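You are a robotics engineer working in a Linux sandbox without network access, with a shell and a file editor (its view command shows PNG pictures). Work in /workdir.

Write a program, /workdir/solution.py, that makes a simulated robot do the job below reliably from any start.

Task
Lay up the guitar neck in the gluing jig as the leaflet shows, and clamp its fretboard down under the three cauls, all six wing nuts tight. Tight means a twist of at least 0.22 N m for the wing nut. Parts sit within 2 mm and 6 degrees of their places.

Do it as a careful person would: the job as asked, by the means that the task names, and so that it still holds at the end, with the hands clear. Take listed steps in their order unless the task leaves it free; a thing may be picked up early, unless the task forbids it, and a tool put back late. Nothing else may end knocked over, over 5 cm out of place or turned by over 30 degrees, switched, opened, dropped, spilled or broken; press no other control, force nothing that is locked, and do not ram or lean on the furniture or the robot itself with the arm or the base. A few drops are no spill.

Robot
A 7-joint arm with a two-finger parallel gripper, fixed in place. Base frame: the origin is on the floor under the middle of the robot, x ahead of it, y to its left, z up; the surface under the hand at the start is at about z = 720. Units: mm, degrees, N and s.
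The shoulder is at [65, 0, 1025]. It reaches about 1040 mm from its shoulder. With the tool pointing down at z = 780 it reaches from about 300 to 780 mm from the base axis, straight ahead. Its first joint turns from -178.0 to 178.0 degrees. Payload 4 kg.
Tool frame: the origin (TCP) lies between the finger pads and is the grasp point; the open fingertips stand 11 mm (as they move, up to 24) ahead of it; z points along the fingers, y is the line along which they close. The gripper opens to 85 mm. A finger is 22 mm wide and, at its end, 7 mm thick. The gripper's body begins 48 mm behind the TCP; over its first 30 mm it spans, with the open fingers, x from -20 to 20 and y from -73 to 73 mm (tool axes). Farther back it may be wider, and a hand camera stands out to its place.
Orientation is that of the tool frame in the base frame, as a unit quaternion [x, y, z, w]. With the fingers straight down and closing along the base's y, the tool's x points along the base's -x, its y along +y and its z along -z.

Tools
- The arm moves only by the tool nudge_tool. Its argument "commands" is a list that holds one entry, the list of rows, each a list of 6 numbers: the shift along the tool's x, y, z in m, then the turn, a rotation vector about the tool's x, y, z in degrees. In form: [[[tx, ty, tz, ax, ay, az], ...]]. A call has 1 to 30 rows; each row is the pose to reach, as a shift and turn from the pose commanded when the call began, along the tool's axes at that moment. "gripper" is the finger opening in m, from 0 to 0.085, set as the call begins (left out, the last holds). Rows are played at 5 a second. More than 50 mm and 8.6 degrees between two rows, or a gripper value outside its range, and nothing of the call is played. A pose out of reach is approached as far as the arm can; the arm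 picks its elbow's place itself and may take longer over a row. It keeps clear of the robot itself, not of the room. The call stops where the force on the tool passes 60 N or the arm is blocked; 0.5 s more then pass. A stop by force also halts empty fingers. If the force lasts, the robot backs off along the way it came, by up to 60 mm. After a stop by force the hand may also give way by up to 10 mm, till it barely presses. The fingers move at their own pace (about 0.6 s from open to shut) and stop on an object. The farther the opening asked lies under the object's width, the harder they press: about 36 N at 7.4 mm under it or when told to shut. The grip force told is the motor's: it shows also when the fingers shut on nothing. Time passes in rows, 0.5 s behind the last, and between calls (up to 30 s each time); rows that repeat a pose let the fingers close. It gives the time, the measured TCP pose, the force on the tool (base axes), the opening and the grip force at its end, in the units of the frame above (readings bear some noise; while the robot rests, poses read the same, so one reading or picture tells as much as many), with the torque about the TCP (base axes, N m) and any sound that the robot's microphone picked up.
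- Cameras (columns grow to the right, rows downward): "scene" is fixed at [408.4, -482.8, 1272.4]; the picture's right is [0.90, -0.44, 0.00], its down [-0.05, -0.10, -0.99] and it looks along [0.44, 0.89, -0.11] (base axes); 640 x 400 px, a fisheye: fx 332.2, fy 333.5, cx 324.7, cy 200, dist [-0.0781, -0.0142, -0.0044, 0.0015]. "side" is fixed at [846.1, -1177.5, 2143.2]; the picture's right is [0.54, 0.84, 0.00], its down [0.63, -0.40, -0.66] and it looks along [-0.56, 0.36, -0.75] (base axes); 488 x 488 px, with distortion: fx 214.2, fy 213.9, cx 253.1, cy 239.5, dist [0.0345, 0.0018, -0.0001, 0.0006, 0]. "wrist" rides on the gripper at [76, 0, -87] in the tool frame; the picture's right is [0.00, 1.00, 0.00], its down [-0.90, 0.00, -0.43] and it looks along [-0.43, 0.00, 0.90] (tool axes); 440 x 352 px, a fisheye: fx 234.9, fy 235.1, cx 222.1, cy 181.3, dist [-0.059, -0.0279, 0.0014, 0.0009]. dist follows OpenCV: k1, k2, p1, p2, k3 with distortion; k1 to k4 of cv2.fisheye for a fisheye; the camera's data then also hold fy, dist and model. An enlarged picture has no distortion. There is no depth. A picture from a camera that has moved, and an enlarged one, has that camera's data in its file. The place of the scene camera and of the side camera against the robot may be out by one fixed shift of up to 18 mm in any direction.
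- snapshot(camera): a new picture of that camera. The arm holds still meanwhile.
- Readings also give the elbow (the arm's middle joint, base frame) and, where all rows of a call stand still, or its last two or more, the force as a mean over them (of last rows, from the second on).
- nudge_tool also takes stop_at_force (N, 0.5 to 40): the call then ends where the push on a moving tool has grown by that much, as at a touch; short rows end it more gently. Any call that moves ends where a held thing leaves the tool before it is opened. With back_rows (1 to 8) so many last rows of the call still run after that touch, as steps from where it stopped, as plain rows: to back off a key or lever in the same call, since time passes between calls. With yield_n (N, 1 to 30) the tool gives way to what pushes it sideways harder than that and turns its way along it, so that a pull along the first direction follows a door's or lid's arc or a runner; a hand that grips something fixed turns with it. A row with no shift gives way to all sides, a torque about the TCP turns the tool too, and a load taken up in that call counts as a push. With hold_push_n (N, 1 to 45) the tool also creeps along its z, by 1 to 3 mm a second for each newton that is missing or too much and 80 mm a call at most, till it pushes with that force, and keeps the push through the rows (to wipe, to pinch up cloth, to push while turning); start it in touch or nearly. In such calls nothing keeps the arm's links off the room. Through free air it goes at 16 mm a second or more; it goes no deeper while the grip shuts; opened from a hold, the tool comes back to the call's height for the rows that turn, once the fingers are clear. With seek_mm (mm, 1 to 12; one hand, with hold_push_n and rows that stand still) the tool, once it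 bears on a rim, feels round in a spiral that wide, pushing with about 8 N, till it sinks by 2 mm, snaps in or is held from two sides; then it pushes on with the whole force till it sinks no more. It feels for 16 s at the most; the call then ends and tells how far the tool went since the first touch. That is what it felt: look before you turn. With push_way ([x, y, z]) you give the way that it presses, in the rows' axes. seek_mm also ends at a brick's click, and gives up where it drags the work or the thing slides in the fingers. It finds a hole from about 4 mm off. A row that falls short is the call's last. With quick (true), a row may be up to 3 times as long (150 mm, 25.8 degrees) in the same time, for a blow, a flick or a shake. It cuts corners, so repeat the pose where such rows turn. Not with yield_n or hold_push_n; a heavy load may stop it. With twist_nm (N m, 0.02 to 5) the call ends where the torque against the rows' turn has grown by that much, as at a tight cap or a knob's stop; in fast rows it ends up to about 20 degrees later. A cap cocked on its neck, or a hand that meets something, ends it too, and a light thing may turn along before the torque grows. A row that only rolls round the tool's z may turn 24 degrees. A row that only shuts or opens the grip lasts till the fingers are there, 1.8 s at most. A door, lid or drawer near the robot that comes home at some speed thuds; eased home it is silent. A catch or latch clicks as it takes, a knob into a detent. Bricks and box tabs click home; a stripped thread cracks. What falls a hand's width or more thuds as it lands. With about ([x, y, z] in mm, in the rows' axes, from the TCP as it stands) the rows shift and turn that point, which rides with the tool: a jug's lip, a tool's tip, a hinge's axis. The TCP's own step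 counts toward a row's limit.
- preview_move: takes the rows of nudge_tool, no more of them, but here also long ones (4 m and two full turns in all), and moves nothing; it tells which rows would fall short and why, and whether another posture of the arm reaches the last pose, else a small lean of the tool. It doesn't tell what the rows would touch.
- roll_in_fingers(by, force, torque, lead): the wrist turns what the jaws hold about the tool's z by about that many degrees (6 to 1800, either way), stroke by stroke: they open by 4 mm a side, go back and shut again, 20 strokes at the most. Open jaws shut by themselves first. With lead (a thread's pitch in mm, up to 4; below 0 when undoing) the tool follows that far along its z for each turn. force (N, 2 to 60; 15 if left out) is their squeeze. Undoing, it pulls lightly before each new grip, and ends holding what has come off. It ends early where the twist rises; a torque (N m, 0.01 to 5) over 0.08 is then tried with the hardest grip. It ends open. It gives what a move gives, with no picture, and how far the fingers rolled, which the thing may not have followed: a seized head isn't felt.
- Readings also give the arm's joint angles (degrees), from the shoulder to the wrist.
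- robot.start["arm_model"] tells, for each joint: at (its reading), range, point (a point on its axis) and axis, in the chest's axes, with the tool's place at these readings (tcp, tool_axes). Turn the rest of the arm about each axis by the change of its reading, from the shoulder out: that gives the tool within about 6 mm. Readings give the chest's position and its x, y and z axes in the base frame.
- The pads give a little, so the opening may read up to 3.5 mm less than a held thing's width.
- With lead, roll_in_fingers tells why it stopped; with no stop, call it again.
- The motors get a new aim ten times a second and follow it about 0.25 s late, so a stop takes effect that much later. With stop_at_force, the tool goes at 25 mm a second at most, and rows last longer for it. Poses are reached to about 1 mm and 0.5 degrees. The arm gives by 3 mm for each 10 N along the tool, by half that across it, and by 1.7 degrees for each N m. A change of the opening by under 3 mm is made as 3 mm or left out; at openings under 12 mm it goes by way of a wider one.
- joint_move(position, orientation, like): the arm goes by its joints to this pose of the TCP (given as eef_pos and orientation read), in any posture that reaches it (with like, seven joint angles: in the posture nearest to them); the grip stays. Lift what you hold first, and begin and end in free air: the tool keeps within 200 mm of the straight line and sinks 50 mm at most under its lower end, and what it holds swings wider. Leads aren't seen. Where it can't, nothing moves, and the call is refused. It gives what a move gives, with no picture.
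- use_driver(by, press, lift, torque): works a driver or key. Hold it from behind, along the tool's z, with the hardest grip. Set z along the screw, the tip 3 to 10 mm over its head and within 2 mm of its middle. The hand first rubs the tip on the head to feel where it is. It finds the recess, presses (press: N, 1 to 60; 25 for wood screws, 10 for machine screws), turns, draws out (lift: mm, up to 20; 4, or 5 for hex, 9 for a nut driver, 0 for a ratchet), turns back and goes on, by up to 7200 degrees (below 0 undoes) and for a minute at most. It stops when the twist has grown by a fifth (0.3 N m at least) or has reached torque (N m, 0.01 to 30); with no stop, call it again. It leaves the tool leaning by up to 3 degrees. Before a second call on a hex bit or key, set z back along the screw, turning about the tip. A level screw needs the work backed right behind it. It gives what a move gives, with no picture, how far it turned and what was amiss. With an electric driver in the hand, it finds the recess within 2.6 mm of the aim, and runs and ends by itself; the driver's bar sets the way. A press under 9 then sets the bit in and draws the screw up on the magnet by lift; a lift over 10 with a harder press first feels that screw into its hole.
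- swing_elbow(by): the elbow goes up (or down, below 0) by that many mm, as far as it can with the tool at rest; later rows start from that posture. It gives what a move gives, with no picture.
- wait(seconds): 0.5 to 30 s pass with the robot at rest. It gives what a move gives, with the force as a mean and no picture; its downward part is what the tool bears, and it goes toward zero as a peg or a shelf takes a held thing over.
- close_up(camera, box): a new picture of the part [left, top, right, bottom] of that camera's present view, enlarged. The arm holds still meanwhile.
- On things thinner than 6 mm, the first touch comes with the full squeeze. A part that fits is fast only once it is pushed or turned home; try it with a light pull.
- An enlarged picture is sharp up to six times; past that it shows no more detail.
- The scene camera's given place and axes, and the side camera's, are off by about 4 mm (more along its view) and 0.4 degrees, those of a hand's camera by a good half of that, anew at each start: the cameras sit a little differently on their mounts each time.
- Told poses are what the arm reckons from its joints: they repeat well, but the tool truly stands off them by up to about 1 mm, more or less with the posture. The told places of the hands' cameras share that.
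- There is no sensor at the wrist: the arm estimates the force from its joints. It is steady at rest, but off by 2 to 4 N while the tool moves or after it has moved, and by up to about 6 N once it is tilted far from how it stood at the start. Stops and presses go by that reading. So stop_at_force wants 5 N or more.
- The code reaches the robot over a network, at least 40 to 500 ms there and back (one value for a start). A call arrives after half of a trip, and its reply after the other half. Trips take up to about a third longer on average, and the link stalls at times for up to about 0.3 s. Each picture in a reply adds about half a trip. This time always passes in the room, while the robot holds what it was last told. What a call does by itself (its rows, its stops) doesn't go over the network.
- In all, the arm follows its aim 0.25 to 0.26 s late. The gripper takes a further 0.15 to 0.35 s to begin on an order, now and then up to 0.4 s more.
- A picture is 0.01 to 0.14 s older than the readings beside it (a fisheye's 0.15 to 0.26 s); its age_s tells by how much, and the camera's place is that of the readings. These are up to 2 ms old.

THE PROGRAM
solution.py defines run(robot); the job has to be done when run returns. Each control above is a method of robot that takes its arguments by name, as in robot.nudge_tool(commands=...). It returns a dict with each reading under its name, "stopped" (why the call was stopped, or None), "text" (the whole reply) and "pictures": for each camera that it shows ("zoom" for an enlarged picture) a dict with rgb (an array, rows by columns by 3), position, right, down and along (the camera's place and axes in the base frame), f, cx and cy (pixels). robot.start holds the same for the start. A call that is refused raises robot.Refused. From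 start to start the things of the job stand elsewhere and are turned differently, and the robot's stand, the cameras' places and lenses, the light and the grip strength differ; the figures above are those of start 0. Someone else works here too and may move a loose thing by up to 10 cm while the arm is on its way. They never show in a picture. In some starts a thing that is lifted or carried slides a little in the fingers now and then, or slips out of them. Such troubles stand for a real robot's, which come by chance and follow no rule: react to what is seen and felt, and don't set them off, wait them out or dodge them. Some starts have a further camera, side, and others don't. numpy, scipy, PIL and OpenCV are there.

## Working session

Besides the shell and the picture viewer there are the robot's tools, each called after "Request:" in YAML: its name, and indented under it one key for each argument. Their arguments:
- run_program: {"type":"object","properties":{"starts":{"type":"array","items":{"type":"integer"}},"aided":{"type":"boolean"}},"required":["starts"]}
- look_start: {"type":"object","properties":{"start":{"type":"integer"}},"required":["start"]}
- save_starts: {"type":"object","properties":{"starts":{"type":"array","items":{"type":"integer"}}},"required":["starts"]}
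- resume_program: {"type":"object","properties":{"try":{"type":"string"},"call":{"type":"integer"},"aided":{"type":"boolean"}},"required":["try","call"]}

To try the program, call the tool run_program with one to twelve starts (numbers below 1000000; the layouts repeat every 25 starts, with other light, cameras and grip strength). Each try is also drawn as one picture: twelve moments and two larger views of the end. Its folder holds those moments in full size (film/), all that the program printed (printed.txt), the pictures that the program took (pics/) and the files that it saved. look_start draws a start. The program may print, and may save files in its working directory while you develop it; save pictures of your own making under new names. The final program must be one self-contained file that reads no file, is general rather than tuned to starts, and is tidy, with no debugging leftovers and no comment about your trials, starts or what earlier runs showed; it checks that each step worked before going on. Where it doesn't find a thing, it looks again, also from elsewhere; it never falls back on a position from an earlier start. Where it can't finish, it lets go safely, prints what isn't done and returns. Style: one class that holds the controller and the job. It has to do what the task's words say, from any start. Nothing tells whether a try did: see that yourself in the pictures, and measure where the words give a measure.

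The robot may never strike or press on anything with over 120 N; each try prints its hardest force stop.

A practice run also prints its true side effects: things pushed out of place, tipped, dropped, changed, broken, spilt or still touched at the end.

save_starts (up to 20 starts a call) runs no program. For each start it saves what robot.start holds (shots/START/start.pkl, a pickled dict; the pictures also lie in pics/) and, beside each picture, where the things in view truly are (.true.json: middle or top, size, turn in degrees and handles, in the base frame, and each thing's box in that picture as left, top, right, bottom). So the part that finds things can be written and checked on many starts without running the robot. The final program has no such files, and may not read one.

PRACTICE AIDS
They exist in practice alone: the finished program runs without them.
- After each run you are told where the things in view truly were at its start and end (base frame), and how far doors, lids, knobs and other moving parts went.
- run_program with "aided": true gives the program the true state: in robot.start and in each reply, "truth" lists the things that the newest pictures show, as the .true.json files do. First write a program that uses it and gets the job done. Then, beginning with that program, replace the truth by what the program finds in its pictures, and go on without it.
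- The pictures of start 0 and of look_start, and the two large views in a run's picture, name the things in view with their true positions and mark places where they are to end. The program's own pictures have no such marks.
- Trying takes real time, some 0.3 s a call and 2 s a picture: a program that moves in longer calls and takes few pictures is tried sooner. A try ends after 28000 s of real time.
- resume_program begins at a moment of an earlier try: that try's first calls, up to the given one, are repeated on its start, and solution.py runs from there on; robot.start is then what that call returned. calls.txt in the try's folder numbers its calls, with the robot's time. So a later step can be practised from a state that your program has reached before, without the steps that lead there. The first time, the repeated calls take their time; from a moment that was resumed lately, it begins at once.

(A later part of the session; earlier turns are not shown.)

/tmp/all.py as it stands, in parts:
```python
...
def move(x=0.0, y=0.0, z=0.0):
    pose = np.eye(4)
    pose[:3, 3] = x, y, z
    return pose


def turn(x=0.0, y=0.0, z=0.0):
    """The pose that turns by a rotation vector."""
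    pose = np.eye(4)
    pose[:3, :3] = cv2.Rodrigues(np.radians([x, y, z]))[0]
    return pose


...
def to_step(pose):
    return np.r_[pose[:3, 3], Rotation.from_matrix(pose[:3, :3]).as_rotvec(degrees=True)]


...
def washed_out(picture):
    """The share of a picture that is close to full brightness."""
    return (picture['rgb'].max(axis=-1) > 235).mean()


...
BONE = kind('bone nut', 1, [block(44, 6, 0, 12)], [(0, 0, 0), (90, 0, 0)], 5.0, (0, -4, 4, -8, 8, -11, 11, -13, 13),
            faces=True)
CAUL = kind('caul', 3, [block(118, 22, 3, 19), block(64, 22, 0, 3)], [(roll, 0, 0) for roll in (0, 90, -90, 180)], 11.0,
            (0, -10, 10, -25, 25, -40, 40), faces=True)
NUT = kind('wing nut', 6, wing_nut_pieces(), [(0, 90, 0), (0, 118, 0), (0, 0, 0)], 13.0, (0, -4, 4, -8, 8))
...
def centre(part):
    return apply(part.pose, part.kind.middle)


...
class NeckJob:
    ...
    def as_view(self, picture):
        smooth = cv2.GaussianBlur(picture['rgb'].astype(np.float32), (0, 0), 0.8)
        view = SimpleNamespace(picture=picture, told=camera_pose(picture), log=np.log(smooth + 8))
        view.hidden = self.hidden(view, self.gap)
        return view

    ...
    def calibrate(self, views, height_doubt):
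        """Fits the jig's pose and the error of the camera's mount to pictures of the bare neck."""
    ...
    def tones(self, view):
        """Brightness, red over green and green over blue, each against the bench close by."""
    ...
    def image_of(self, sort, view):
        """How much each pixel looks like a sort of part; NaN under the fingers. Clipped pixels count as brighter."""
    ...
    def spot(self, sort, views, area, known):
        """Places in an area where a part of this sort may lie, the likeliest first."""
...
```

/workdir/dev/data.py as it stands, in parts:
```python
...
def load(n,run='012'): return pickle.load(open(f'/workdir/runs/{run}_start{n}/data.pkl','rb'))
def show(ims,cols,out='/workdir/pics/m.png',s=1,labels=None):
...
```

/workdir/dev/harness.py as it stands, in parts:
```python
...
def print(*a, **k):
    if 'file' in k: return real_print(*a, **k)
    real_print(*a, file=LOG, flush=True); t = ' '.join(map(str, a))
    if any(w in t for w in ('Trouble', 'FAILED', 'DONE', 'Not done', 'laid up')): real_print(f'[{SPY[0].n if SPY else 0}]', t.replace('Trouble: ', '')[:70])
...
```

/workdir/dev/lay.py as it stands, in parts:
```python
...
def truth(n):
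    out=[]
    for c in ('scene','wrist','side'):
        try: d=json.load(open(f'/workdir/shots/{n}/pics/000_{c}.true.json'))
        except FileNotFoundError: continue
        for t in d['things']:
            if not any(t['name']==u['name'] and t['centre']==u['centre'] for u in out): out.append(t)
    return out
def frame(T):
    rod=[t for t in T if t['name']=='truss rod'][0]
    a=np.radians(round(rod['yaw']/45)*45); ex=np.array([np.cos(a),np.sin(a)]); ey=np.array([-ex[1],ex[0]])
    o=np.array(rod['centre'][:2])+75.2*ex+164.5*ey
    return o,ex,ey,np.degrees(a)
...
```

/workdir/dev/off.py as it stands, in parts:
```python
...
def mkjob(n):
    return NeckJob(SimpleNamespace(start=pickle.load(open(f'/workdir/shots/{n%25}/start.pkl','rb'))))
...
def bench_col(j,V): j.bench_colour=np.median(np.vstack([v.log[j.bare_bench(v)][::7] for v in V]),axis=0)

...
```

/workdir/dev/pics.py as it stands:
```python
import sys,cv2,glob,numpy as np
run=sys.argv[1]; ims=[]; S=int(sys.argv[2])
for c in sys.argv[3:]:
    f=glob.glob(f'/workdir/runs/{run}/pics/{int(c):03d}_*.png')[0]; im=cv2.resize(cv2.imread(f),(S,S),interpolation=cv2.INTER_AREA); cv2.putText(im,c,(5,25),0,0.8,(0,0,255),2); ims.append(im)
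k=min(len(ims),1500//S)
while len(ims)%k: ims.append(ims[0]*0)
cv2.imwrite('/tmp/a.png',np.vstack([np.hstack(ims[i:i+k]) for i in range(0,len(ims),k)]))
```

View /workdir/runs/060_start150/film.png

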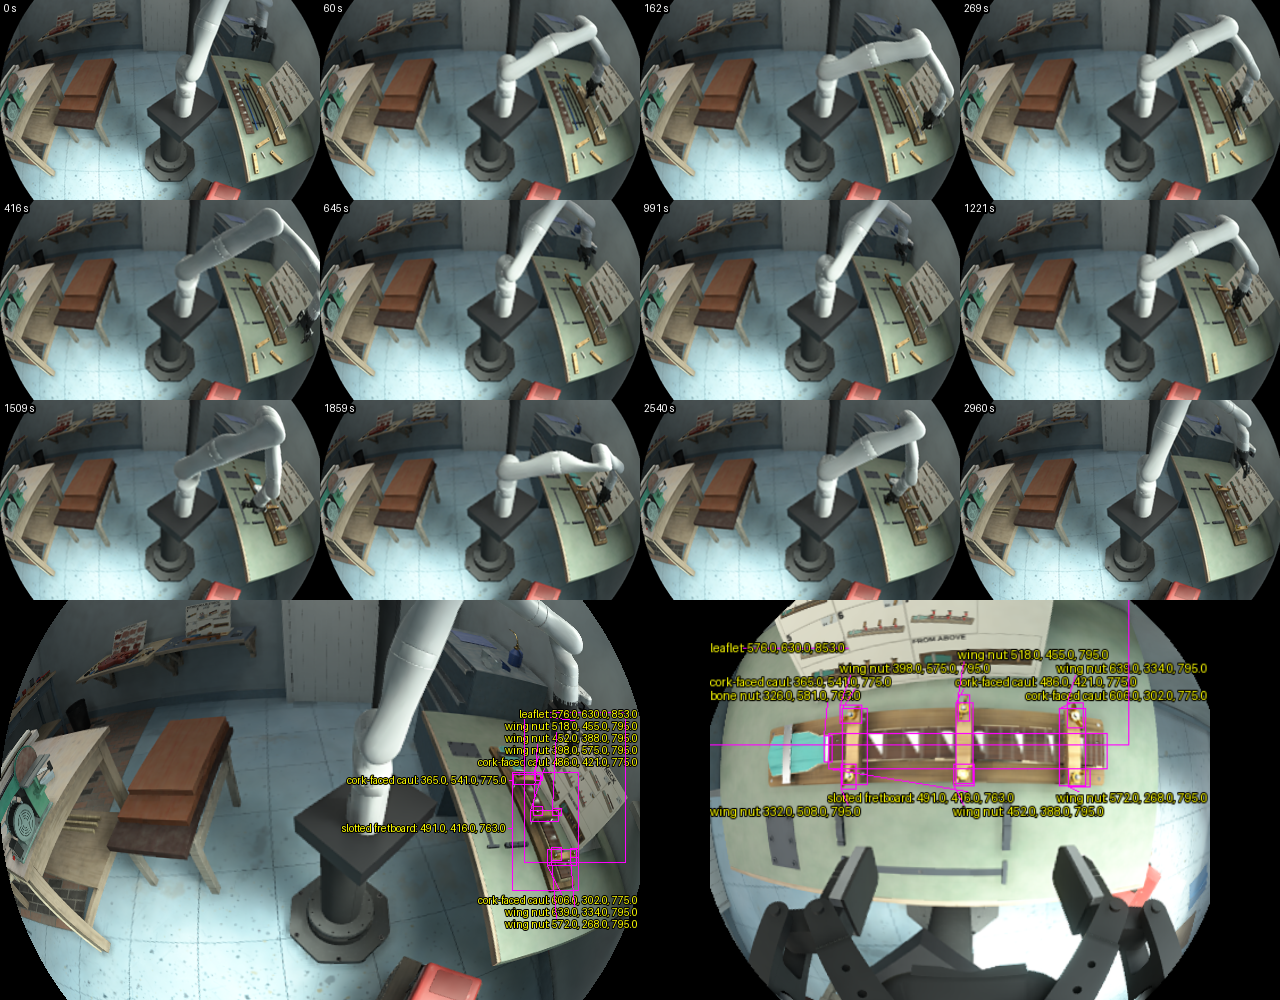

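```bash
cd /workdir && grep -E "close_up|snapshot" runs/060_start150/calls.txt | awk '{print NR": "$1"@"$2}' | sed -n 38,80p | tr '\n' ' '; ls runs/060_start150/pics | sed -n 1,8p; ls runs/060_start150/pics | grep png | sed -n 38,50p | tr '\n' ' '
```

```text
38: 138@311.1 39: 140@316.2 40: 156@349.3 41: 158@352.5 42: 159@352.8 43: 160@353.1 44: 161@353.3 45: 163@356.8 46: 165@359.8 47: 167@362.6 48: 169@365.4 49: 171@368.0 50: 173@370.8 51: 175@373.6 52: 177@376.6 53: 178@376.9 54: 180@386.2 55: 182@389.6 56: 184@393.6 57: 185@393.8 58: 186@394.1 59: 188@397.4 60: 189@397.6 61: 191@401.6 62: 193@405.0 63: 195@408.9 64: 197@412.3 65: 199@416.2 66: 201@419.2 67: 203@422.0 68: 205@424.8 69: 207@427.8 70: 209@430.6 71: 211@433.4 72: 213@436.4 73: 214@436.6 74: 215@436.9 75: 216@437.2 76: 218@447.0 77: 220@450.4 78: 222@454.4 79: 223@454.7 80: 224@455.0 000_scene.json
000_scene.png
000_side.json
000_side.png
000_wrist.json
000_wrist.png
002_wrist.json
002_wrist.png
1139_zoom.png 1142_zoom.png 1147_zoom.png 1149_zoom.png 1151_zoom.png 1163_zoom.png 1165_zoom.png 1167_zoom.png 1179_zoom.png 1182_zoom.png 1185_zoom.png 1227_zoom.png 1229_zoom.png 
```

```bash
cd /workdir && python3 dev/pics.py 060_start150 300 156 158 159 161 177 178 180 182 184 186 188 189 218 220 222
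```

```text
Traceback (most recent call last):
  File "/workdir/dev/pics.py", line 4, in <module>
    f=glob.glob(f'/workdir/runs/{run}/pics/{int(c):03d}_*.png')[0]; im=cv2.resize(cv2.imread(f),(S,S),interpolation=cv2.INTER_AREA); cv2.putText(im,c,(5,25),0,0.8,(0,0,255),2); ims.append(im)
      ~~~~~~~~~~~~~~~~~~~~~~~~~~~~~~~~~~~~~~~~~~~~~~~~~~~~~~~~~^^^
IndexError: list index out of range
```

View /tmp/a.png

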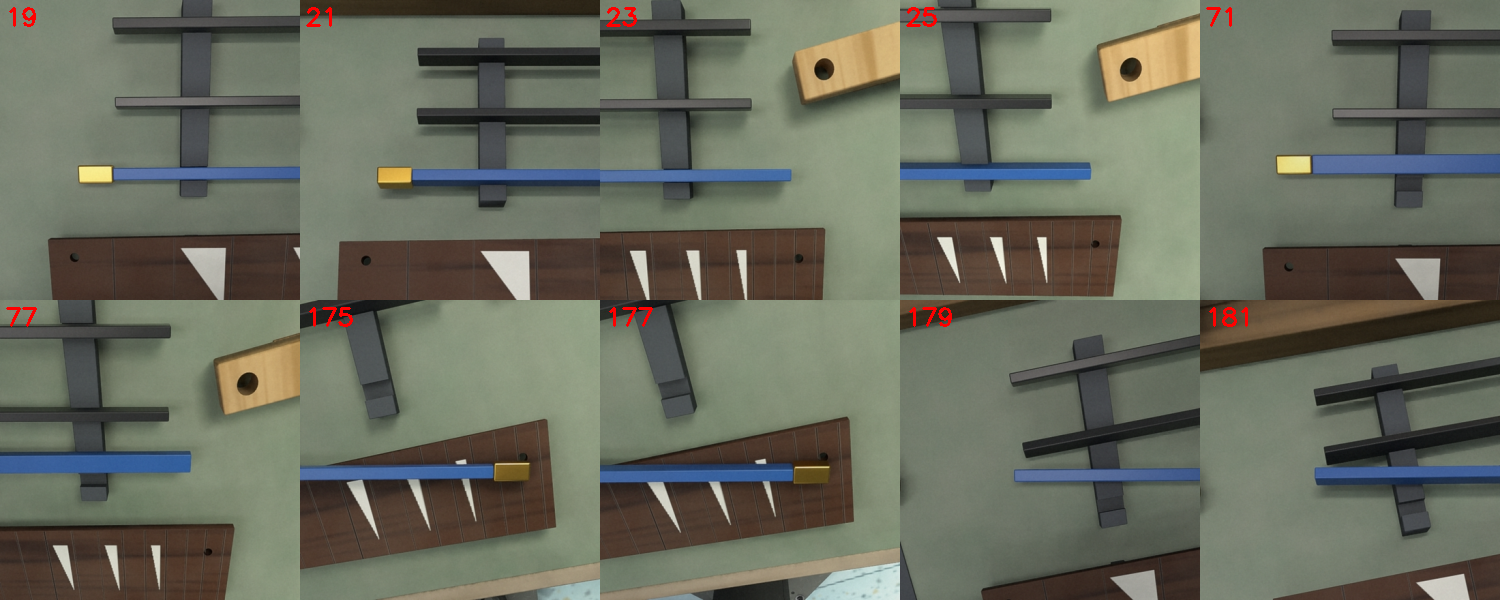

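```bash
cd /workdir && ls runs/060_start150/pics | grep png | sort -n | sed 's/_zoom.png//' | tr '\n' ' ' | cut -c1-900; echo; cat runs/060_start150/pics/$(ls runs/060_start150/pics | grep zoom.json | sort -n | head -1)
```

```text
000_scene.png 000_side.png 000_wrist.png 002_wrist.png 005 007 010 012 015 019 022 024 027 037 040 043 045 048 050 053 055 058 060 063 065 068 093 096 099 101 104 127 130 133 135 138 161 163 165 166 168 171 188 190 191 192 193 196 198 200 202 204 206 209 211 212 214 216 219 220 221 223 224 226 228 230 232 235 237 239 241 243 245 247 249 250 251 252 255 257 259 260 261 262 264 265 267 269 272 274 275 276 278 280 282 284 286 288 290 293 294 296 298 300 302 305 307 309 311 315 317 319 321 324 326 328 330 331 332 333 335 337 339 342 344 346 348 350 352 354 355 356 358 359 361 363 364 365 367 369 371 373 375 377 379 381 384 386 388 390 392 394 396 398 400 403 405 406 407 408 410 411 412 413 415 417 419 421 423 425 427 430 432 434 436 438 440 442 444 446 448 451 455 457 459 461 463 465 467 469 471 472 473 474 477 478 480 482 484 486 488 490 492 494 495 497 499 502 504 506 508 510 512 514 516 5

{"position": [372.7, 522.8, 1059.5], "right": [0.7185, -0.6955, 0.0009], "down": [-0.6705, -0.6924, 0.2664], "along": [-0.1847, -0.192, -0.9638], "f": 296.6, "cx": 221.5, "cy": 358.8, "age_s": 0.179}
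```

```bash
cd /workdir && python3 dev/pics.py 060_start150 300 188 190 191 193 211 212 214 216 219 221 223 224 255 257 259
```

```text
(no output)
```

View /tmp/a.png

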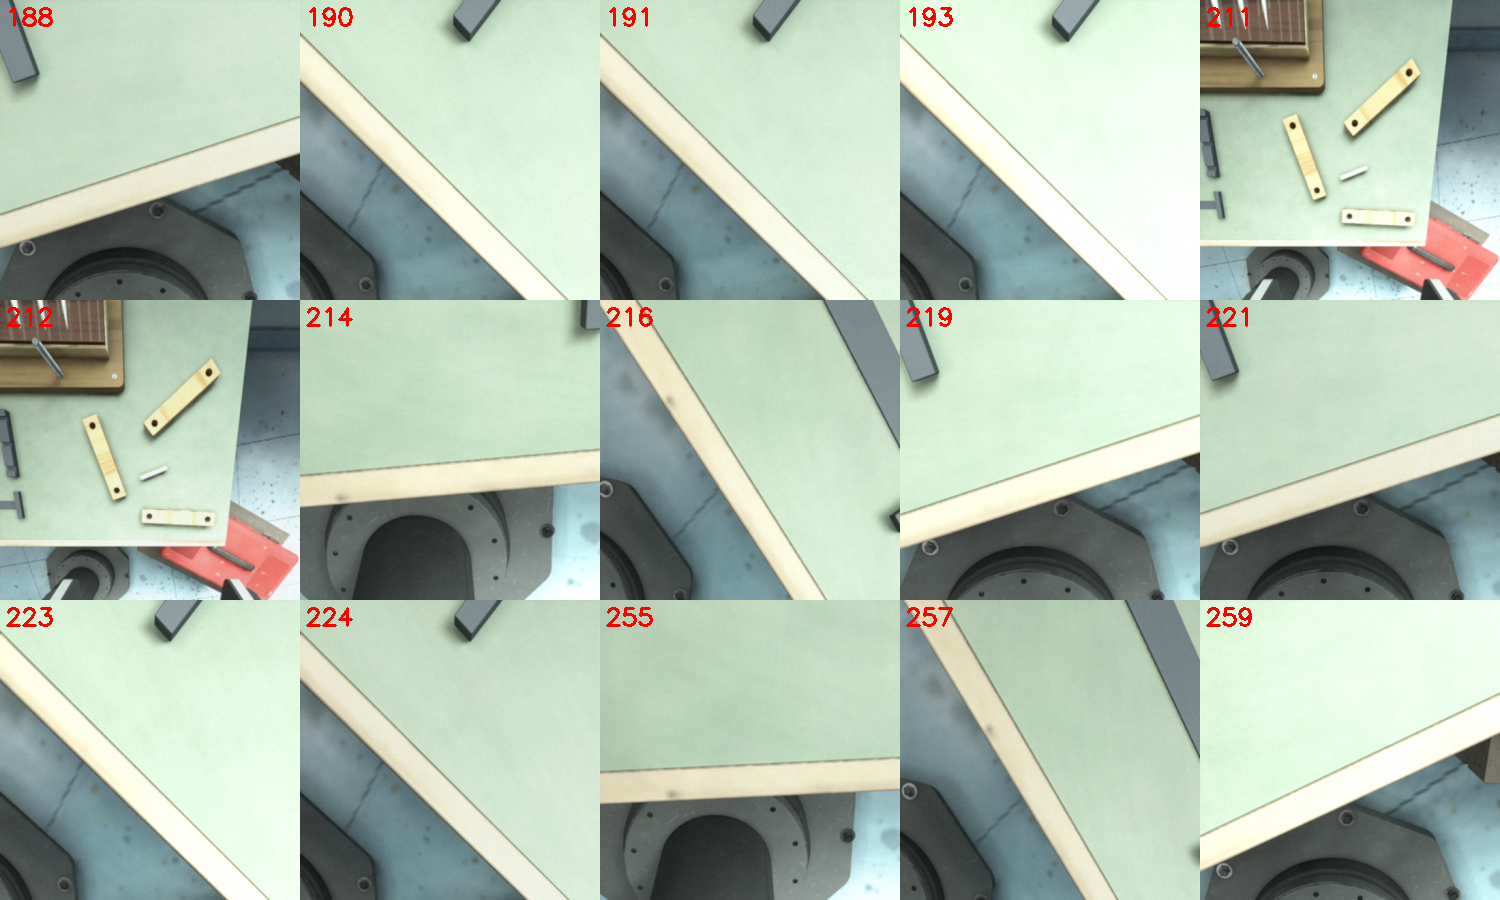

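```bash
cd /workdir && cat dev/lay.py | head -50; cat dev/data.py | head -40; cat dev/ed.py; cat dev/build.sh
```

```text
import json,glob,numpy as np,pickle
def truth(n):
    out=[]
    for c in ('scene','wrist','side'):
        try: d=json.load(open(f'/workdir/shots/{n}/pics/000_{c}.true.json'))
        except FileNotFoundError: continue
        for t in d['things']:
            if not any(t['name']==u['name'] and t['centre']==u['centre'] for u in out): out.append(t)
    return out
def frame(T):
    rod=[t for t in T if t['name']=='truss rod'][0]
    a=np.radians(round(rod['yaw']/45)*45); ex=np.array([np.cos(a),np.sin(a)]); ey=np.array([-ex[1],ex[0]])
    o=np.array(rod['centre'][:2])+75.2*ex+164.5*ey
    return o,ex,ey,np.degrees(a)
if __name__=='__main__':
  for n in range(12):
    T=truth(n); o,ex,ey,a=frame(T); s=pickle.load(open(f'/workdir/shots/{n}/start.pkl','rb'))
    rb=-o; print(n,'O',o.round(),'yaw',a,'robot in J',round(rb@ex),round(rb@ey),'tcp',s['eef_pos'],'chest',s['chest position'], list(s['pictures']))
    for nm in ('carbon strip','bone nut','cork-faced caul','wing nut'):
        print('    ',nm,' '.join(f"({(np.array(t['centre'][:2])-o)@ex:.0f},{(np.array(t['centre'][:2])-o)@ey:.0f},z{t['centre'][2]-720:.0f},y{(t['yaw']-a+180)%360-180:.0f},t{t['tilt']},r{np.hypot(*t['centre'][:2]):.0f})" for t in T if t['name']==nm))
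  print(set(t['name'] for n in range(12) for t in truth(n)))
import pickle,glob,numpy as np,cv2,sys
def load(n,run='012'): return pickle.load(open(f'/workdir/runs/{run}_start{n}/data.pkl','rb'))
def show(ims,cols,out='/workdir/pics/m.png',s=1,labels=None):
    h=max(i.shape[0] for i in ims); w=max(i.shape[1] for i in ims); rows=-(-len(ims)//cols); M=np.zeros((rows*h,cols*w,3),np.uint8)
    for k,i in enumerate(ims):
        i=np.nan_to_num(i)
        if i.ndim==2: i=np.dstack([i]*3)*(255 if i.max()<=1.01 else 1)
        M[k//cols*h:k//cols*h+i.shape[0],k%cols*w:k%cols*w+i.shape[1]]=np.clip(i,0,255)[:,:,::-1]
    if s!=1: M=cv2.resize(M,None,fx=s,fy=s,interpolation=cv2.INTER_AREA if s<1 else cv2.INTER_CUBIC)
    for k,l in enumerate(labels or []): cv2.putText(M,str(l),(int(k%cols*w*s)+3,int(k//cols*h*s)+12),cv2.FONT_HERSHEY_SIMPLEX,.42,(0,255,255),1)
    cv2.imwrite(out,M)
def sub(f,a,b,c=1):
    f='/workdir/src/'+f if '/' not in f else f
    s=open(f).read(); assert a in s,(f,a); open(f,'w').write(s.replace(a,b,c))
def between(f,a,b,new):
    f='/workdir/src/'+f if '/' not in f else f
    s=open(f).read(); i=s.index(a); k=s.index(b,i) if b else len(s); open(f,'w').write(s[:i]+new+s[k:])
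#!/bin/bash
# build.sh [experiment]  -> solution.py
cd /workdir
if [ -z "$1" ]; then cat src/*.py | grep -v "print('   " > solution.py; else cat src/*.py dev/harness.py dev/state.py dev/$1.py > solution.py; fi
python3 -m py_compile solution.py; wc -l solution.py
```

```bash
cd /workdir && cat > dev/t60.py <<'EOF'
# replay a survey from a run's own pictures (unaided runs)
from off import *
import json
def pic(run,n):
    f=glob.glob(f'/workdir/runs/{run}/pics/{n:03d}_*.png')[0]; p=json.load(open(f[:-3]+'json')); p['rgb']=cv2.imread(f)[...,::-1].copy(); return p
def setup(run,calib):
    n=int(run.split('start')[1]); j=mkjob(n); o,ex,ey,a=frame(truth(n%25)); j.frame=move(*o,720)@turn(z=a); j.gap=85
    V=[j.as_view(pic(run,k)) for k in calib]
    for m in range(2,len(V)+1): j.calibrate(V[:m],1.0)
    print('share',j.calibrate(V,0.5),to_step(j.mount_error)); return j
if __name__=='__main__':
    run='060_start150'; j=setup(run,[10,12,15,19,22,24,27])
    V0=[j.as_view(pic(run,k)) for k in (37,40,43,45,48,50,53,55)]; bench_col(j,V0); print(j.bench_colour)
    for S in ([37,40,43,45,48,50,53,55],[196,198,200,202,204,206,209,212],[196,198,200,202,204,206,209,211]):
        V=[j.as_view(pic(run,k)) for k in S]; j.parts=[]
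        for sort in (CAUL,NUT,BONE):
            F=j.spot(sort,V,(-660,460,-340,150),j.parts); j.parts+=F[:sort.count]
            print(sort.name,[(centre(p)[:2].round().tolist(),round(float(p.score),2)) for p in F])
        print([round(washed_out(v.picture),2) for v in V])
    V=[j.as_view(pic(run,k)) for k in (55,211,212)]
    ims=[]
    for v in V:
        ims+= [v.picture['rgb'],j.image_of(BONE,v),np.clip(v.tones[0]+.5,0,1),np.clip(v.tones[1]*2+.5,0,1),np.clip(v.tones[2]*2+.5,0,1)]
    show(ims,5,'/tmp/a.png',0.7)
EOF
cd dev && python3 t60.py
```

```text
share 0.9986837857936716 [-1.5  -0.12  3.09  0.04  0.07  0.  ]
[4.96 5.05 4.92]
caul [([334.0, -74.0], 0.76), ([223.0, -151.0], 0.55), ([178.0, 16.0], 0.29), ([-170.0, -14.0], 0.28), ([-170.0, 13.0], 0.23), ([367.0, -284.0], 0.21)]
wing nut [([-565.0, -108.0], 0.93), ([-484.0, -223.0], 0.9), ([-320.0, -103.0], 0.88), ([-310.0, -72.0], 0.8), ([-491.0, -127.0], 0.79), ([-479.0, -13.0], 0.73), ([197.0, -118.0], 0.3), ([377.0, -242.0], 0.25), ([305.0, -116.0], 0.24)]
bone nut [([-216.0, -219.0], 0.69), ([-157.0, -218.0], 0.68), ([-105.0, -221.0], 0.64), ([-58.0, -221.0], 0.61)]
[np.float64(0.07), np.float64(0.11), np.float64(0.01), np.float64(0.0), np.float64(0.01), np.float64(0.05), np.float64(0.14), np.float64(0.16)]
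caul [([334.0, -74.0], 0.74), ([224.0, -152.0], 0.58)]
wing nut [([-565.0, -108.0], 0.94), ([-484.0, -223.0], 0.89), ([-319.0, -103.0], 0.89), ([-310.0, -71.0], 0.81), ([-491.0, -127.0], 0.8), ([-479.0, -13.0], 0.57), ([197.0, -116.0], 0.31), ([383.0, -50.0], 0.31), ([305.0, -116.0], 0.26)]
bone nut [([29.0, -281.0], 0.49), ([104.0, -281.0], 0.49), ([-137.0, 5.0], 0.47), ([-75.0, 4.0], 0.46)]
[np.float64(0.09), np.float64(0.02), np.float64(0.01), np.float64(0.0), np.float64(0.01), np.float64(0.01), np.float64(0.15), np.float64(0.18)]
caul [([334.0, -74.0], 0.75), ([224.0, -151.0], 0.67), ([367.0, -284.0], 0.22)]
wing nut [([-565.0, -108.0], 0.94), ([-484.0, -223.0], 0.89), ([-319.0, -103.0], 0.89), ([-310.0, -71.0], 0.81), ([-491.0, -127.0], 0.8), ([-479.0, -13.0], 0.57), ([198.0, -118.0], 0.34), ([383.0, -50.0], 0.31), ([377.0, -238.0], 0.28)]
bone nut [([29.0, -281.0], 0.49), ([297.0, -169.0], 0.48), ([-137.0, 5.0], 0.47), ([85.0, -280.0], 0.47)]
[np.float64(0.09), np.float64(0.02), np.float64(0.01), np.float64(0.0), np.float64(0.01), np.float64(0.01), np.float64(0.15), np.float64(0.29)]
```

View /tmp/a.png

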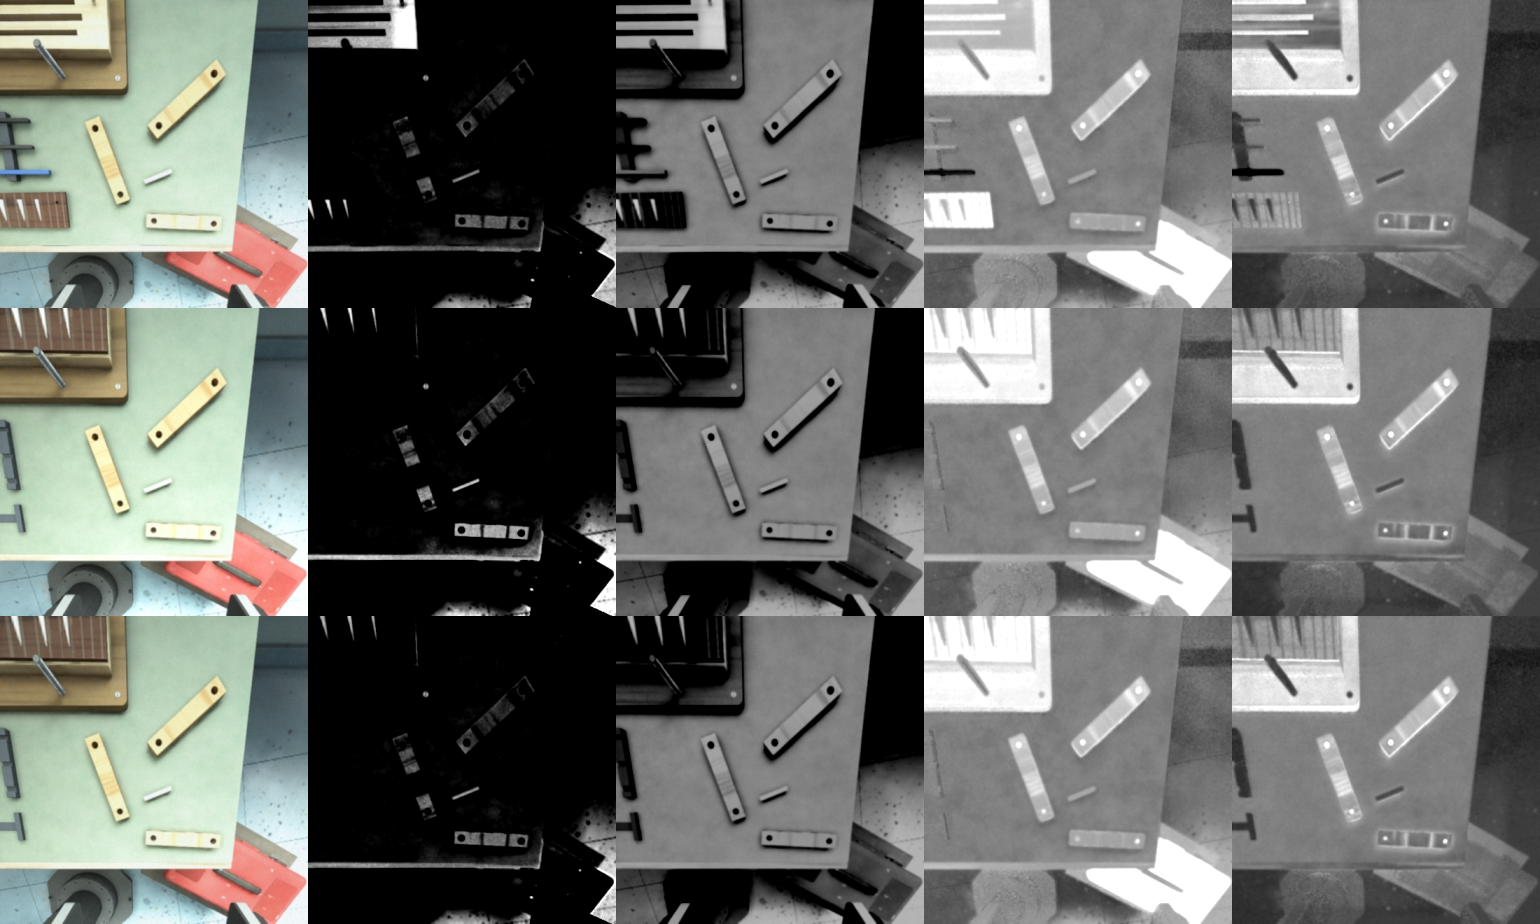

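```bash
cd /workdir && for s in 24 151 152 153 154 155 156 157 158 159 160; do echo "== $s ($(tail -1 runs/060_start$s/calls.txt))"; cat runs/060_start$s/printed.txt; done; cat dev/harness.py; cat dev/exp_a.py; cat dev/state.py
```

```text
== 24 (916 2319.1 s nudge_tool)
Trouble: the bone nut slipped out of the fingers.
Trouble: the bone nut slipped out of the fingers.
Trouble: the hand has no room to take the bone nut.
Trouble: the hand has no room to take the bone nut.
Trouble: the wing nut slipped out of the fingers.
The neck is laid up, and all six wing nuts are tight.
== 151 (934 2644.6 s nudge_tool)
Trouble: the fingers did not shut on the carbon strip.
Trouble: the caul slipped out of the fingers.
Trouble: the wing nut does not come to lie well.
The neck is laid up, and all six wing nuts are tight.
== 152 (914 2375.8 s nudge_tool)
Trouble: the wing nut is no longer where it was.
Trouble: the hand was held back as it rose.
The neck is laid up, and all six wing nuts are tight.
== 153 (899 2241.2 s nudge_tool)
Trouble: the wing nut is no longer where it was.
Trouble: the wing nut slipped out of the fingers.
The neck is laid up, and all six wing nuts are tight.
== 154 (833 2061.3 s nudge_tool)
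Trouble: the wing nut slipped out of the fingers.
Trouble: the wing nut has not run down its thread.
Trouble: the wing nut has not run down its thread.
The neck is laid up, and all six wing nuts are tight.
== 155 (873 2187.4 s nudge_tool)
Trouble: the wing nut is no longer where it was.
Trouble: the wing nut has not run down its thread.
Trouble: the hand was held back as it rose.
Trouble: the wing nut has not run down its thread.
The neck is laid up, and all six wing nuts are tight.
== 156 (784 2092.1 s nudge_tool)
The neck is laid up, and all six wing nuts are tight.
== 157 (850 2362.1 s nudge_tool)
Trouble: the truss rod slipped out of the fingers.
Trouble: the caul slipped out of the fingers.
The neck is laid up, and all six wing nuts are tight.
== 158 (856 2237.7 s nudge_tool)
Trouble: the carbon strip slipped out of the fingers.
Trouble: the wing nut slipped out of the fingers.
The neck is laid up, and all six wing nuts are tight.
== 159 (842 2265.2 s nudge_tool)
Trouble: the wing nut slipped out of the fingers.
The neck is laid up, and all six wing nuts are tight.
== 160 (780 2141.2 s nudge_tool)
The neck is laid up, and all six wing nuts are tight.


# ---------------- development harness ----------------
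import pickle, time, traceback, json
real_print = print; LOG = open('log.txt', 'w'); SPY = []
def print(*a, **k):
    if 'file' in k: return real_print(*a, **k)
    real_print(*a, file=LOG, flush=True); t = ' '.join(map(str, a))
    if any(w in t for w in ('Trouble', 'FAILED', 'DONE', 'Not done', 'laid up')): real_print(f'[{SPY[0].n if SPY else 0}]', t.replace('Trouble: ', '')[:70])
def things(o):
    t = o.get('truth') or []
    return t['things'] if isinstance(t, dict) else t
class Spy:
    def __init__(s, robot):
        s.r = robot; s.start = robot.start; s.Refused = robot.Refused; s.truth = things(robot.start); s.n = 0; s.log = open('moves.txt', 'w')
    def __getattr__(s, name):
        f = getattr(s.r, name)
        def call(**kw):
            o = f(**kw); s.n += 1
            if 'truth' in o and o.get('pictures'): s.truth = things(o)
            extra = [l[:160] for l in o['text'].split('\n') if l.split(':')[0] not in ('clock','eef_pos','orientation','wrist_force','ft_torque','finger_gap','grip_force','joint angles','elbow','chest position','chest axes') and not l.startswith('joints allow') and not l.startswith('truth')]
            k = {a: (len(b[0]) if a == 'commands' else b) for a, b in kw.items()}
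            if 'eef_pos' in o:
                s.clock = o['clock']; J = getattr(s, 'job', None)
                p = np.round(apply(inverse(J.frame), o['eef_pos']), 1).tolist() if J else o['eef_pos']
                print(s.n, o['clock'], name, k, 'p', p, 'F', o['wrist_force'], 'T', o['ft_torque'], 'gap', o['finger_gap'], o['grip_force'], np.round(o['joint angles']).astype(int).tolist(), o['stopped'], extra, file=s.log, flush=True)
            else: print(s.n, name, k, file=s.log, flush=True)
            return o
        return call
def true_parts(job, truth, name=None):
    out = []
    for t in truth:
        if name is None or t['name'] == name:
            out.append((t['name'], apply(inverse(job.frame), t['centre']), wrap(t['yaw'] - heading(job.frame[:3, 0])), t['tilt']))
    return out
def record(job, spy):
    """Keeps every view, and the arguments of settle and of last looks, in rec.pkl."""
    out = open('rec.pkl', 'wb'); count = [0]
    def put(**k): pickle.dump(dict(k, call=spy.n, frame=job.frame, err=job.mount_error, bench=job.bench_colour), out); out.flush()
    shoot, settle, spot, fit_part = job.shoot, job.settle, job.spot, job.fit_part; depth = [0]
    def s(*a, **k):
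        v = shoot(*a, **k); v.id = count[0]; count[0] += 1
        p = dict(v.picture); p['rgb'] = cv2.imencode('.png', p['rgb'])[1]
        put(what='view', id=v.id, picture=p, gap=job.gap, tool=job.measured, truth=spy.truth, held=job.held and (job.held.part.kind.name, job.held.grip)); return v
    def se(guess, views):
        pose = guess.pose; depth[0] += 1; r = settle(guess, views); depth[0] -= 1
        put(what='settle', kind=guess.kind.name, pose=pose, views=[v.id for v in views], result=r.pose, share=r.share, score=r.score)
        print(f'  [{spy.n}] settle {guess.kind.name} at {centre(r).round(1)} tilt {np.degrees(np.arccos(min(r.pose[2,2],1))):.0f} share {r.share:.2f} score {r.score:.2f}'); return r
    def sp(sort, views, area, *a):
        r = spot(sort, views, area, *a); put(what='spot', kind=sort.name, views=[v.id for v in views], found=[(p.pose, p.score) for p in r]); return r
    def fp(part, views, *a):
        pose = part.pose; r = fit_part(part, views, *a)
        if not depth[0]: put(what='fit', kind=part.kind.name, pose=pose, views=[v.id for v in views], result=part.pose, share=r, args=a)
        return r
    job.shoot, job.settle, job.spot, job.fit_part = s, se, sp, fp
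def dump_state(job):
    part = lambda p: dict(vars(p), kind=p.kind.name)
    held = job.held and dict(vars(job.held), part=[p is job.held.part for p in job.parts].index(True))
    return dict(frame=job.frame, mount_error=job.mount_error, bench_colour=job.bench_colour, commanded=job.commanded, mount=job.mount,
                lens=dict(job.lens, rgb=np.zeros((352, 440, 0))), shoulder=job.shoulder, links=job.links), [part(p) for p in job.parts], held
def load_state(spy, state):
    job = NeckJob.__new__(NeckJob); job.robot = spy; vars(job).update(state[0]); byname = {k.name: k for k in KINDS}
    job.note(spy.start); job.aim_doubt = np.diag([0.3] * 3 + [0.1] * 3) ** 2; job.doubtful = []; job.failed = []; job.surveyed = True; job.astray = False
    job.parts = [SimpleNamespace(**dict(p, kind=byname[p['kind']])) for p in state[1]]
    job.held = state[2] and SimpleNamespace(**dict(state[2], part=job.parts[state[2]['part']]))
    return job
def begin(robot, state=None):
    spy = Spy(robot); job = load_state(spy, pickle.loads(__import__('base64').b64decode(state))) if state else NeckJob(spy); spy.job = job; record(job, spy)
    spy.clock = robot.start['clock']; SPY.append(spy)
    def say(t):
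        print(f'== {t} call {spy.n} t={spy.clock}', flush=True); pickle.dump(dump_state(job), open(f'state{spy.n}.pkl', 'wb'))
    return spy, job, say
def watch(job, spy):
    carry=job.carry
    def c(pose):
        carry(pose); job.shoot(apply(job.tool,(10,0,20)),130); K=job.held.part.kind
        p=SimpleNamespace(kind=K,pose=job.tool@job.held.grip); c0=centre(p)
        T=[(apply(inverse(job.frame),t['centre']),t) for t in spy.truth if t['name'].endswith(K.name)]
        if T:
            c1,t=min(T,key=lambda q:np.linalg.norm(q[0]-c0)); d=c1-c0-[0,0,0.5]+(apply(p.pose,(9,0,0))-p.pose[:3,3] if K is ROD else 0)
            tilt=t['tilt']-np.degrees(np.arccos(min(p.pose[2,2],1)))
            if abs(d).max()>2.2 or abs(tilt)>(6 if K is NUT else 2): print(f'  [{spy.n}] INHAND',K.name,d.round(1),'tilt',round(tilt))
    job.carry=c
def run(robot):
    spy, job, say = begin(robot); watch(job, spy); attempt = job.attempt
    def a(step, *args):
        ok = attempt(step, *args); say(step.__name__); return ok
    job.attempt = a
    try:
        job.work()
        for x in (-170, 170): job.look((x, 0, 60), 260, 300)
        print('FINAL', [(t['name'][:8], apply(inverse(job.frame), t['centre']).round(1).tolist(), t['tilt']) for t in spy.truth])
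    except Exception: traceback.print_exc(file=__import__('sys').stdout)
STATE = b'gASVewUAAAAAAAB9lCiMBWZyYW1llIwWbnVtcHkuX2NvcmUubXVsdGlhcnJheZSMDF9yZWNvbnN0cnVjdJSTlIwFbnVtcHmUjAduZGFycmF5lJOUSwCFlEMBYpSHlFKUKEsBSwRLBIaUaAWMBWR0eXBllJOUjAJmOJSJiIeUUpQoSwOMATyUTk5OSv////9K/////0sAdJRiiUOA6E0KPxWs5j/IiRJ0IZXmPyHweFNWgjy/0pNCn25LfkCnjK88IZXmv7/ZQoYVrOY/JMh/n5IdOT+9XYECgc5+QLajQOwl9kI/9ZJvSZuYAj/FCsel///vP99oGFxce4ZAAAAAAAAAAAAAAAAAAAAAAAAAAAAAAAAAAAAAAAAA8D+UdJRijAttb3VudF9lcnJvcpRoBGgHSwCFlGgJh5RSlChLAUsESwSGlGgRiUOAr8HXa9P/7z8RPz0VNN05v4vh/KFmqHq/Z9RWLW7mBkBq2CbAqUI4P/ap4wbx/+8/Hvx6nZ7Obr9yWcMoXMuwP+dr2o7oqXo/7uBQPWbJbj97aT/BxP/vP3W9EamM6gHAAAAAAAAAAAAAAAAAAAAAAAAAAAAAAAAAAAAAAAAA8D+UdJRijAxiZW5jaF9jb2xvdXKUTowJY29tbWFuZGVklGgEaAdLAIWUaAmHlFKUKEsBSwRLBIaUaBGJQ4Dv5cyxmJPmP5mjWJScreY/vy+S7fffJz/1EZjKWdt5QJPMwpWcreY//eCYu5iT5r8BUxsdON8PP+FGCtLkm4FA+P/klbF9Jj/shPYsyJgWP3UBGvb//++/3NzSMLDliEAAAAAAAAAAAAAAAAAAAAAAAAAAAAAAAAAAAAAAAADwP5R0lGKMBW1vdW50lGgEaAdLAIWUaAmHlFKUKEsBSwRLBIaUaBGJQ4C/5r5nc885v7IufJVK5uy/WJJn+mB7279YliL99r9SQLGEntP//+8/yZQGPsR2NL+XmpAPbxExvwC41xdkZtY/AACF2SCCGj/dXWxCYXvbvz9Mba9K5uw/AAAAAACgVcAAAAAAAAAAAAAAAAAAAAAAAAAAAAAAAAAAAAAAAADwP5R0lGKMBGxlbnOUfZQojAhwb3NpdGlvbpRoBGgHSwCFlGgJh5RSlChLAUsDhZRoEYlDGGZmZmZmjnFAmpmZmZk5ckCamZmZmd+RQJR0lGKMBXJpZ2h0lGgEaAdLAIWUaAmHlFKUKEsBSwOFlGgRiUMYLUMc6+I2Wr8AAAAAAADwPy1DHOviNhq/lHSUYowEZG93bpRoBGgHSwCFlGgJh5RSlChLAUsDhZRoEYlDGC6QoPgx5uw/+n5qvHSTWD/swDkjSnvbP5R0lGKMBWFsb25nlGgEaAdLAIWUaAmHlFKUKEsBSwOFlGgRiUMY7MA5I0p72z9hMlUwKqlDPy6QoPgx5uy/lHSUYowBZpRHQG1czMzMzM2MAmN4lEdAa8MzMzMzM4wCY3mUR0BmqZmZmZmajAJmeZRHQG1jMzMzMzOMBGRpc3SUaARoB0sAhZRoCYeUUpQoSwFLBIWUaBGJQyBoke18PzWuvzbNO07RkZy/x7q4jQbwVj+Sy39Iv31NP5R0lGKMBW1vZGVslIwHZmlzaGV5ZZSMBWFnZV9zlEc/zQ5WBBiTdYwDcmdilGgEaAdLAIWUaAmHlFKUKEsBTWABTbgBSwCHlGgRiUMAlHSUYnWMCHNob3VsZGVylGgEaAdLAIWUaAmHlFKUKEsBSwOFlGgRiUMYzczMzMzMT0AzMzMzMzMPwDMzMzMzA5BAlHSUYowFbGlua3OUaARoB0sAhZRoCYeUUpQoSwFLA4WUaBGJQxguX9WMUkt6QFbgpeWlpXNA7WB1mABYc0CUdJRidV2UToeULg=='
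```

```bash
cd /workdir && cat dev/t51.py; ls runs/*/rec.pkl | cut -d/ -f2 | cut -c1-3 | uniq -c | tr '\n' ' '; nproc; cd dev; time python3 t52.py 054,050,047 2>&1 | tail -40
```

```text
# re-run settle + acceptance on recorded close views with the present code
from off import *
import os
from multiprocessing import Pool
TN={'truss rod':ROD,'carbon strip':STRIP,'slotted fretboard':BOARD,'bone nut':BONE,'cork-faced caul':CAUL,'wing nut':NUT}
SORTS=[BYNAME[k] for k in sys.argv[1].split(',')]; PRE=sys.argv[2].split(',')
def one(run):
    R=Rec(run); out=[]; seen=set()
    for i in R.of('settle'):
        j=R.at(i); sort=BYNAME[i['kind']]
        if sort not in SORTS: continue
        key=(sort.name,tuple((centre(SimpleNamespace(kind=sort,pose=i['result']))[:2]/8).round()),round(i['score']*12))
        if key in seen: continue
        seen.add(key); V=[R.view(k) for k in i['views']]; j.parts=[]
        p=j.settle(SimpleNamespace(kind=sort,pose=i['pose']),V)
        T=[apply(inverse(j.frame),t['centre']) for k in i['views'] for t in R.V[k]['truth'] if TN.get(t['name']) is sort]
        d=min((centre(p)-t for t in T),key=lambda d:np.linalg.norm(d[:2])) if T else np.ones(3)*99
        ok=p.share>=0.6 and p.score>=np.interp(p.share,(0.6,0.9),(0.4,0.2)) and (sort is NUT or not j.runs_on(p,V))
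        out.append((sort.name,np.linalg.norm(d[:2])<(14 if sort is ROD else 6),ok,round(float(p.score),2),round(p.share,2),'was',round(float(i['score']),2),round(i['share'],2),run,i['call'],d.round(1),centre(p).round(),'tilt',round(np.degrees(np.arccos(min(p.pose[2,2],1))))))
    return out
runs=sorted(r for r in os.listdir('/workdir/runs') if r[:3] in PRE and os.path.exists(f'/workdir/runs/{r}/rec.pkl') and r!='049_start21')
with Pool(2) as P: res=sum(P.map(one,runs),[])
for k in SORTS:
    A=[r for r in res if r[0]==k.name and r[1]]; print(k.name,len(A),'true,',sum(r[2] for r in A),'accepted; xy err max',max(np.linalg.norm(r[10][:2]) for r in A if r[2]).round(1),'z err',np.percentile([r[10][2] for r in A if r[2]],[0,10,50,90,100]))
    for o in sorted(A,key=lambda r:r[3]+r[4])[:6]: print('  ',*o[2:])
    for o in [r for r in res if r[0]==k.name and not r[1] and r[2]][:8]: print('  FALSE',*o[2:])
      2 014       3 015       1 016       1 017       1 018       1 019       1 020       1 021       1 022       1 023       4 024       1 025      12 026      12 027       1 031       1 032       1 033       1 034       1 035      12 036       1 037       1 038       1 039       1 040       1 041       1 042       1 043       1 044       1 045       1 046       5 049      12 054       1 055       1 056       1 057       1 058       1 059 2
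054_start15 fret 0.87/0.28 | trus 0.89/0 | carb 0.55/0.38 | caul 0.44/0.4 | wing 0.86/0.22 | bone 0.9/0.72
054_start16 fret 0.84/0.29 | trus 0.85/0 | carb 0.46/0.23 | caul 0.85/0.31 | wing 0.71/0.25 | bone 0.83/0.44
054_start18 fret 0.84/0.25 | trus 0.97/0 | carb 0.54/0.23 | caul 0.51/0.27 | wing 0.81/0.52 | bone 0.55/0.47
054_start19 fret 0.87/0.27 | trus 0.93/0 | carb 0.52/0.24 | caul 0.7/0.33 | wing 0.82/0.27 | bone 0.75/0.43
054_start21 fret 0.83/0.3 | trus 0.87/0 | carb 0.52/0.32 | caul 0.87/0.34 | wing 0.71/0.21 | bone 0.91/0.6
054_start37 fret 0.85/0.28 | trus 0.9/0 | carb 0.53/0.26 | caul 0.79/0.44 | wing 0.79/0.28 | bone 0.77/0.43
054_start38 fret 0.83/0.28 | trus 0.88/0 | carb 0.47/0.28 | caul 0.83/0.29 | wing 0.74/0.27 | bone 0.91/0.55
054_start39 fret 0.85/0.28 | trus 0.91/0 | carb 0.57/0.27 | caul 0.8/0.37 | wing 0.82/0.21 | bone 0.77/0.44
054_start42 fret 0.84/0.28 | trus 0.82/0 | carb 0.47/0.29 | caul 0.84/0.33 | wing 0.76/0 | bone 0.89/0.44
054_start45 fret 0.85/0.25 | trus 0.85/0 | carb 0.48/0.31 | caul 0.62/0.3 !!! | wing 0.81/0.34 | bone 0.81/0.5
054_start47 fret 0.85/0.29 | trus 0.91/0 | carb 0.54/0.3 | caul 0.88/0.37 | wing 0.59/0.21 | bone 0.89/0.43
054_start48 fret 0.85/0.28 | trus 0.93/0 | carb 0.42/0.21 | caul 0.82/0.31 | wing 0.75/0.3 | bone 0.8/0.64
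real	1m43.712s
user	3m14.932s
sys	0m3.659s
```

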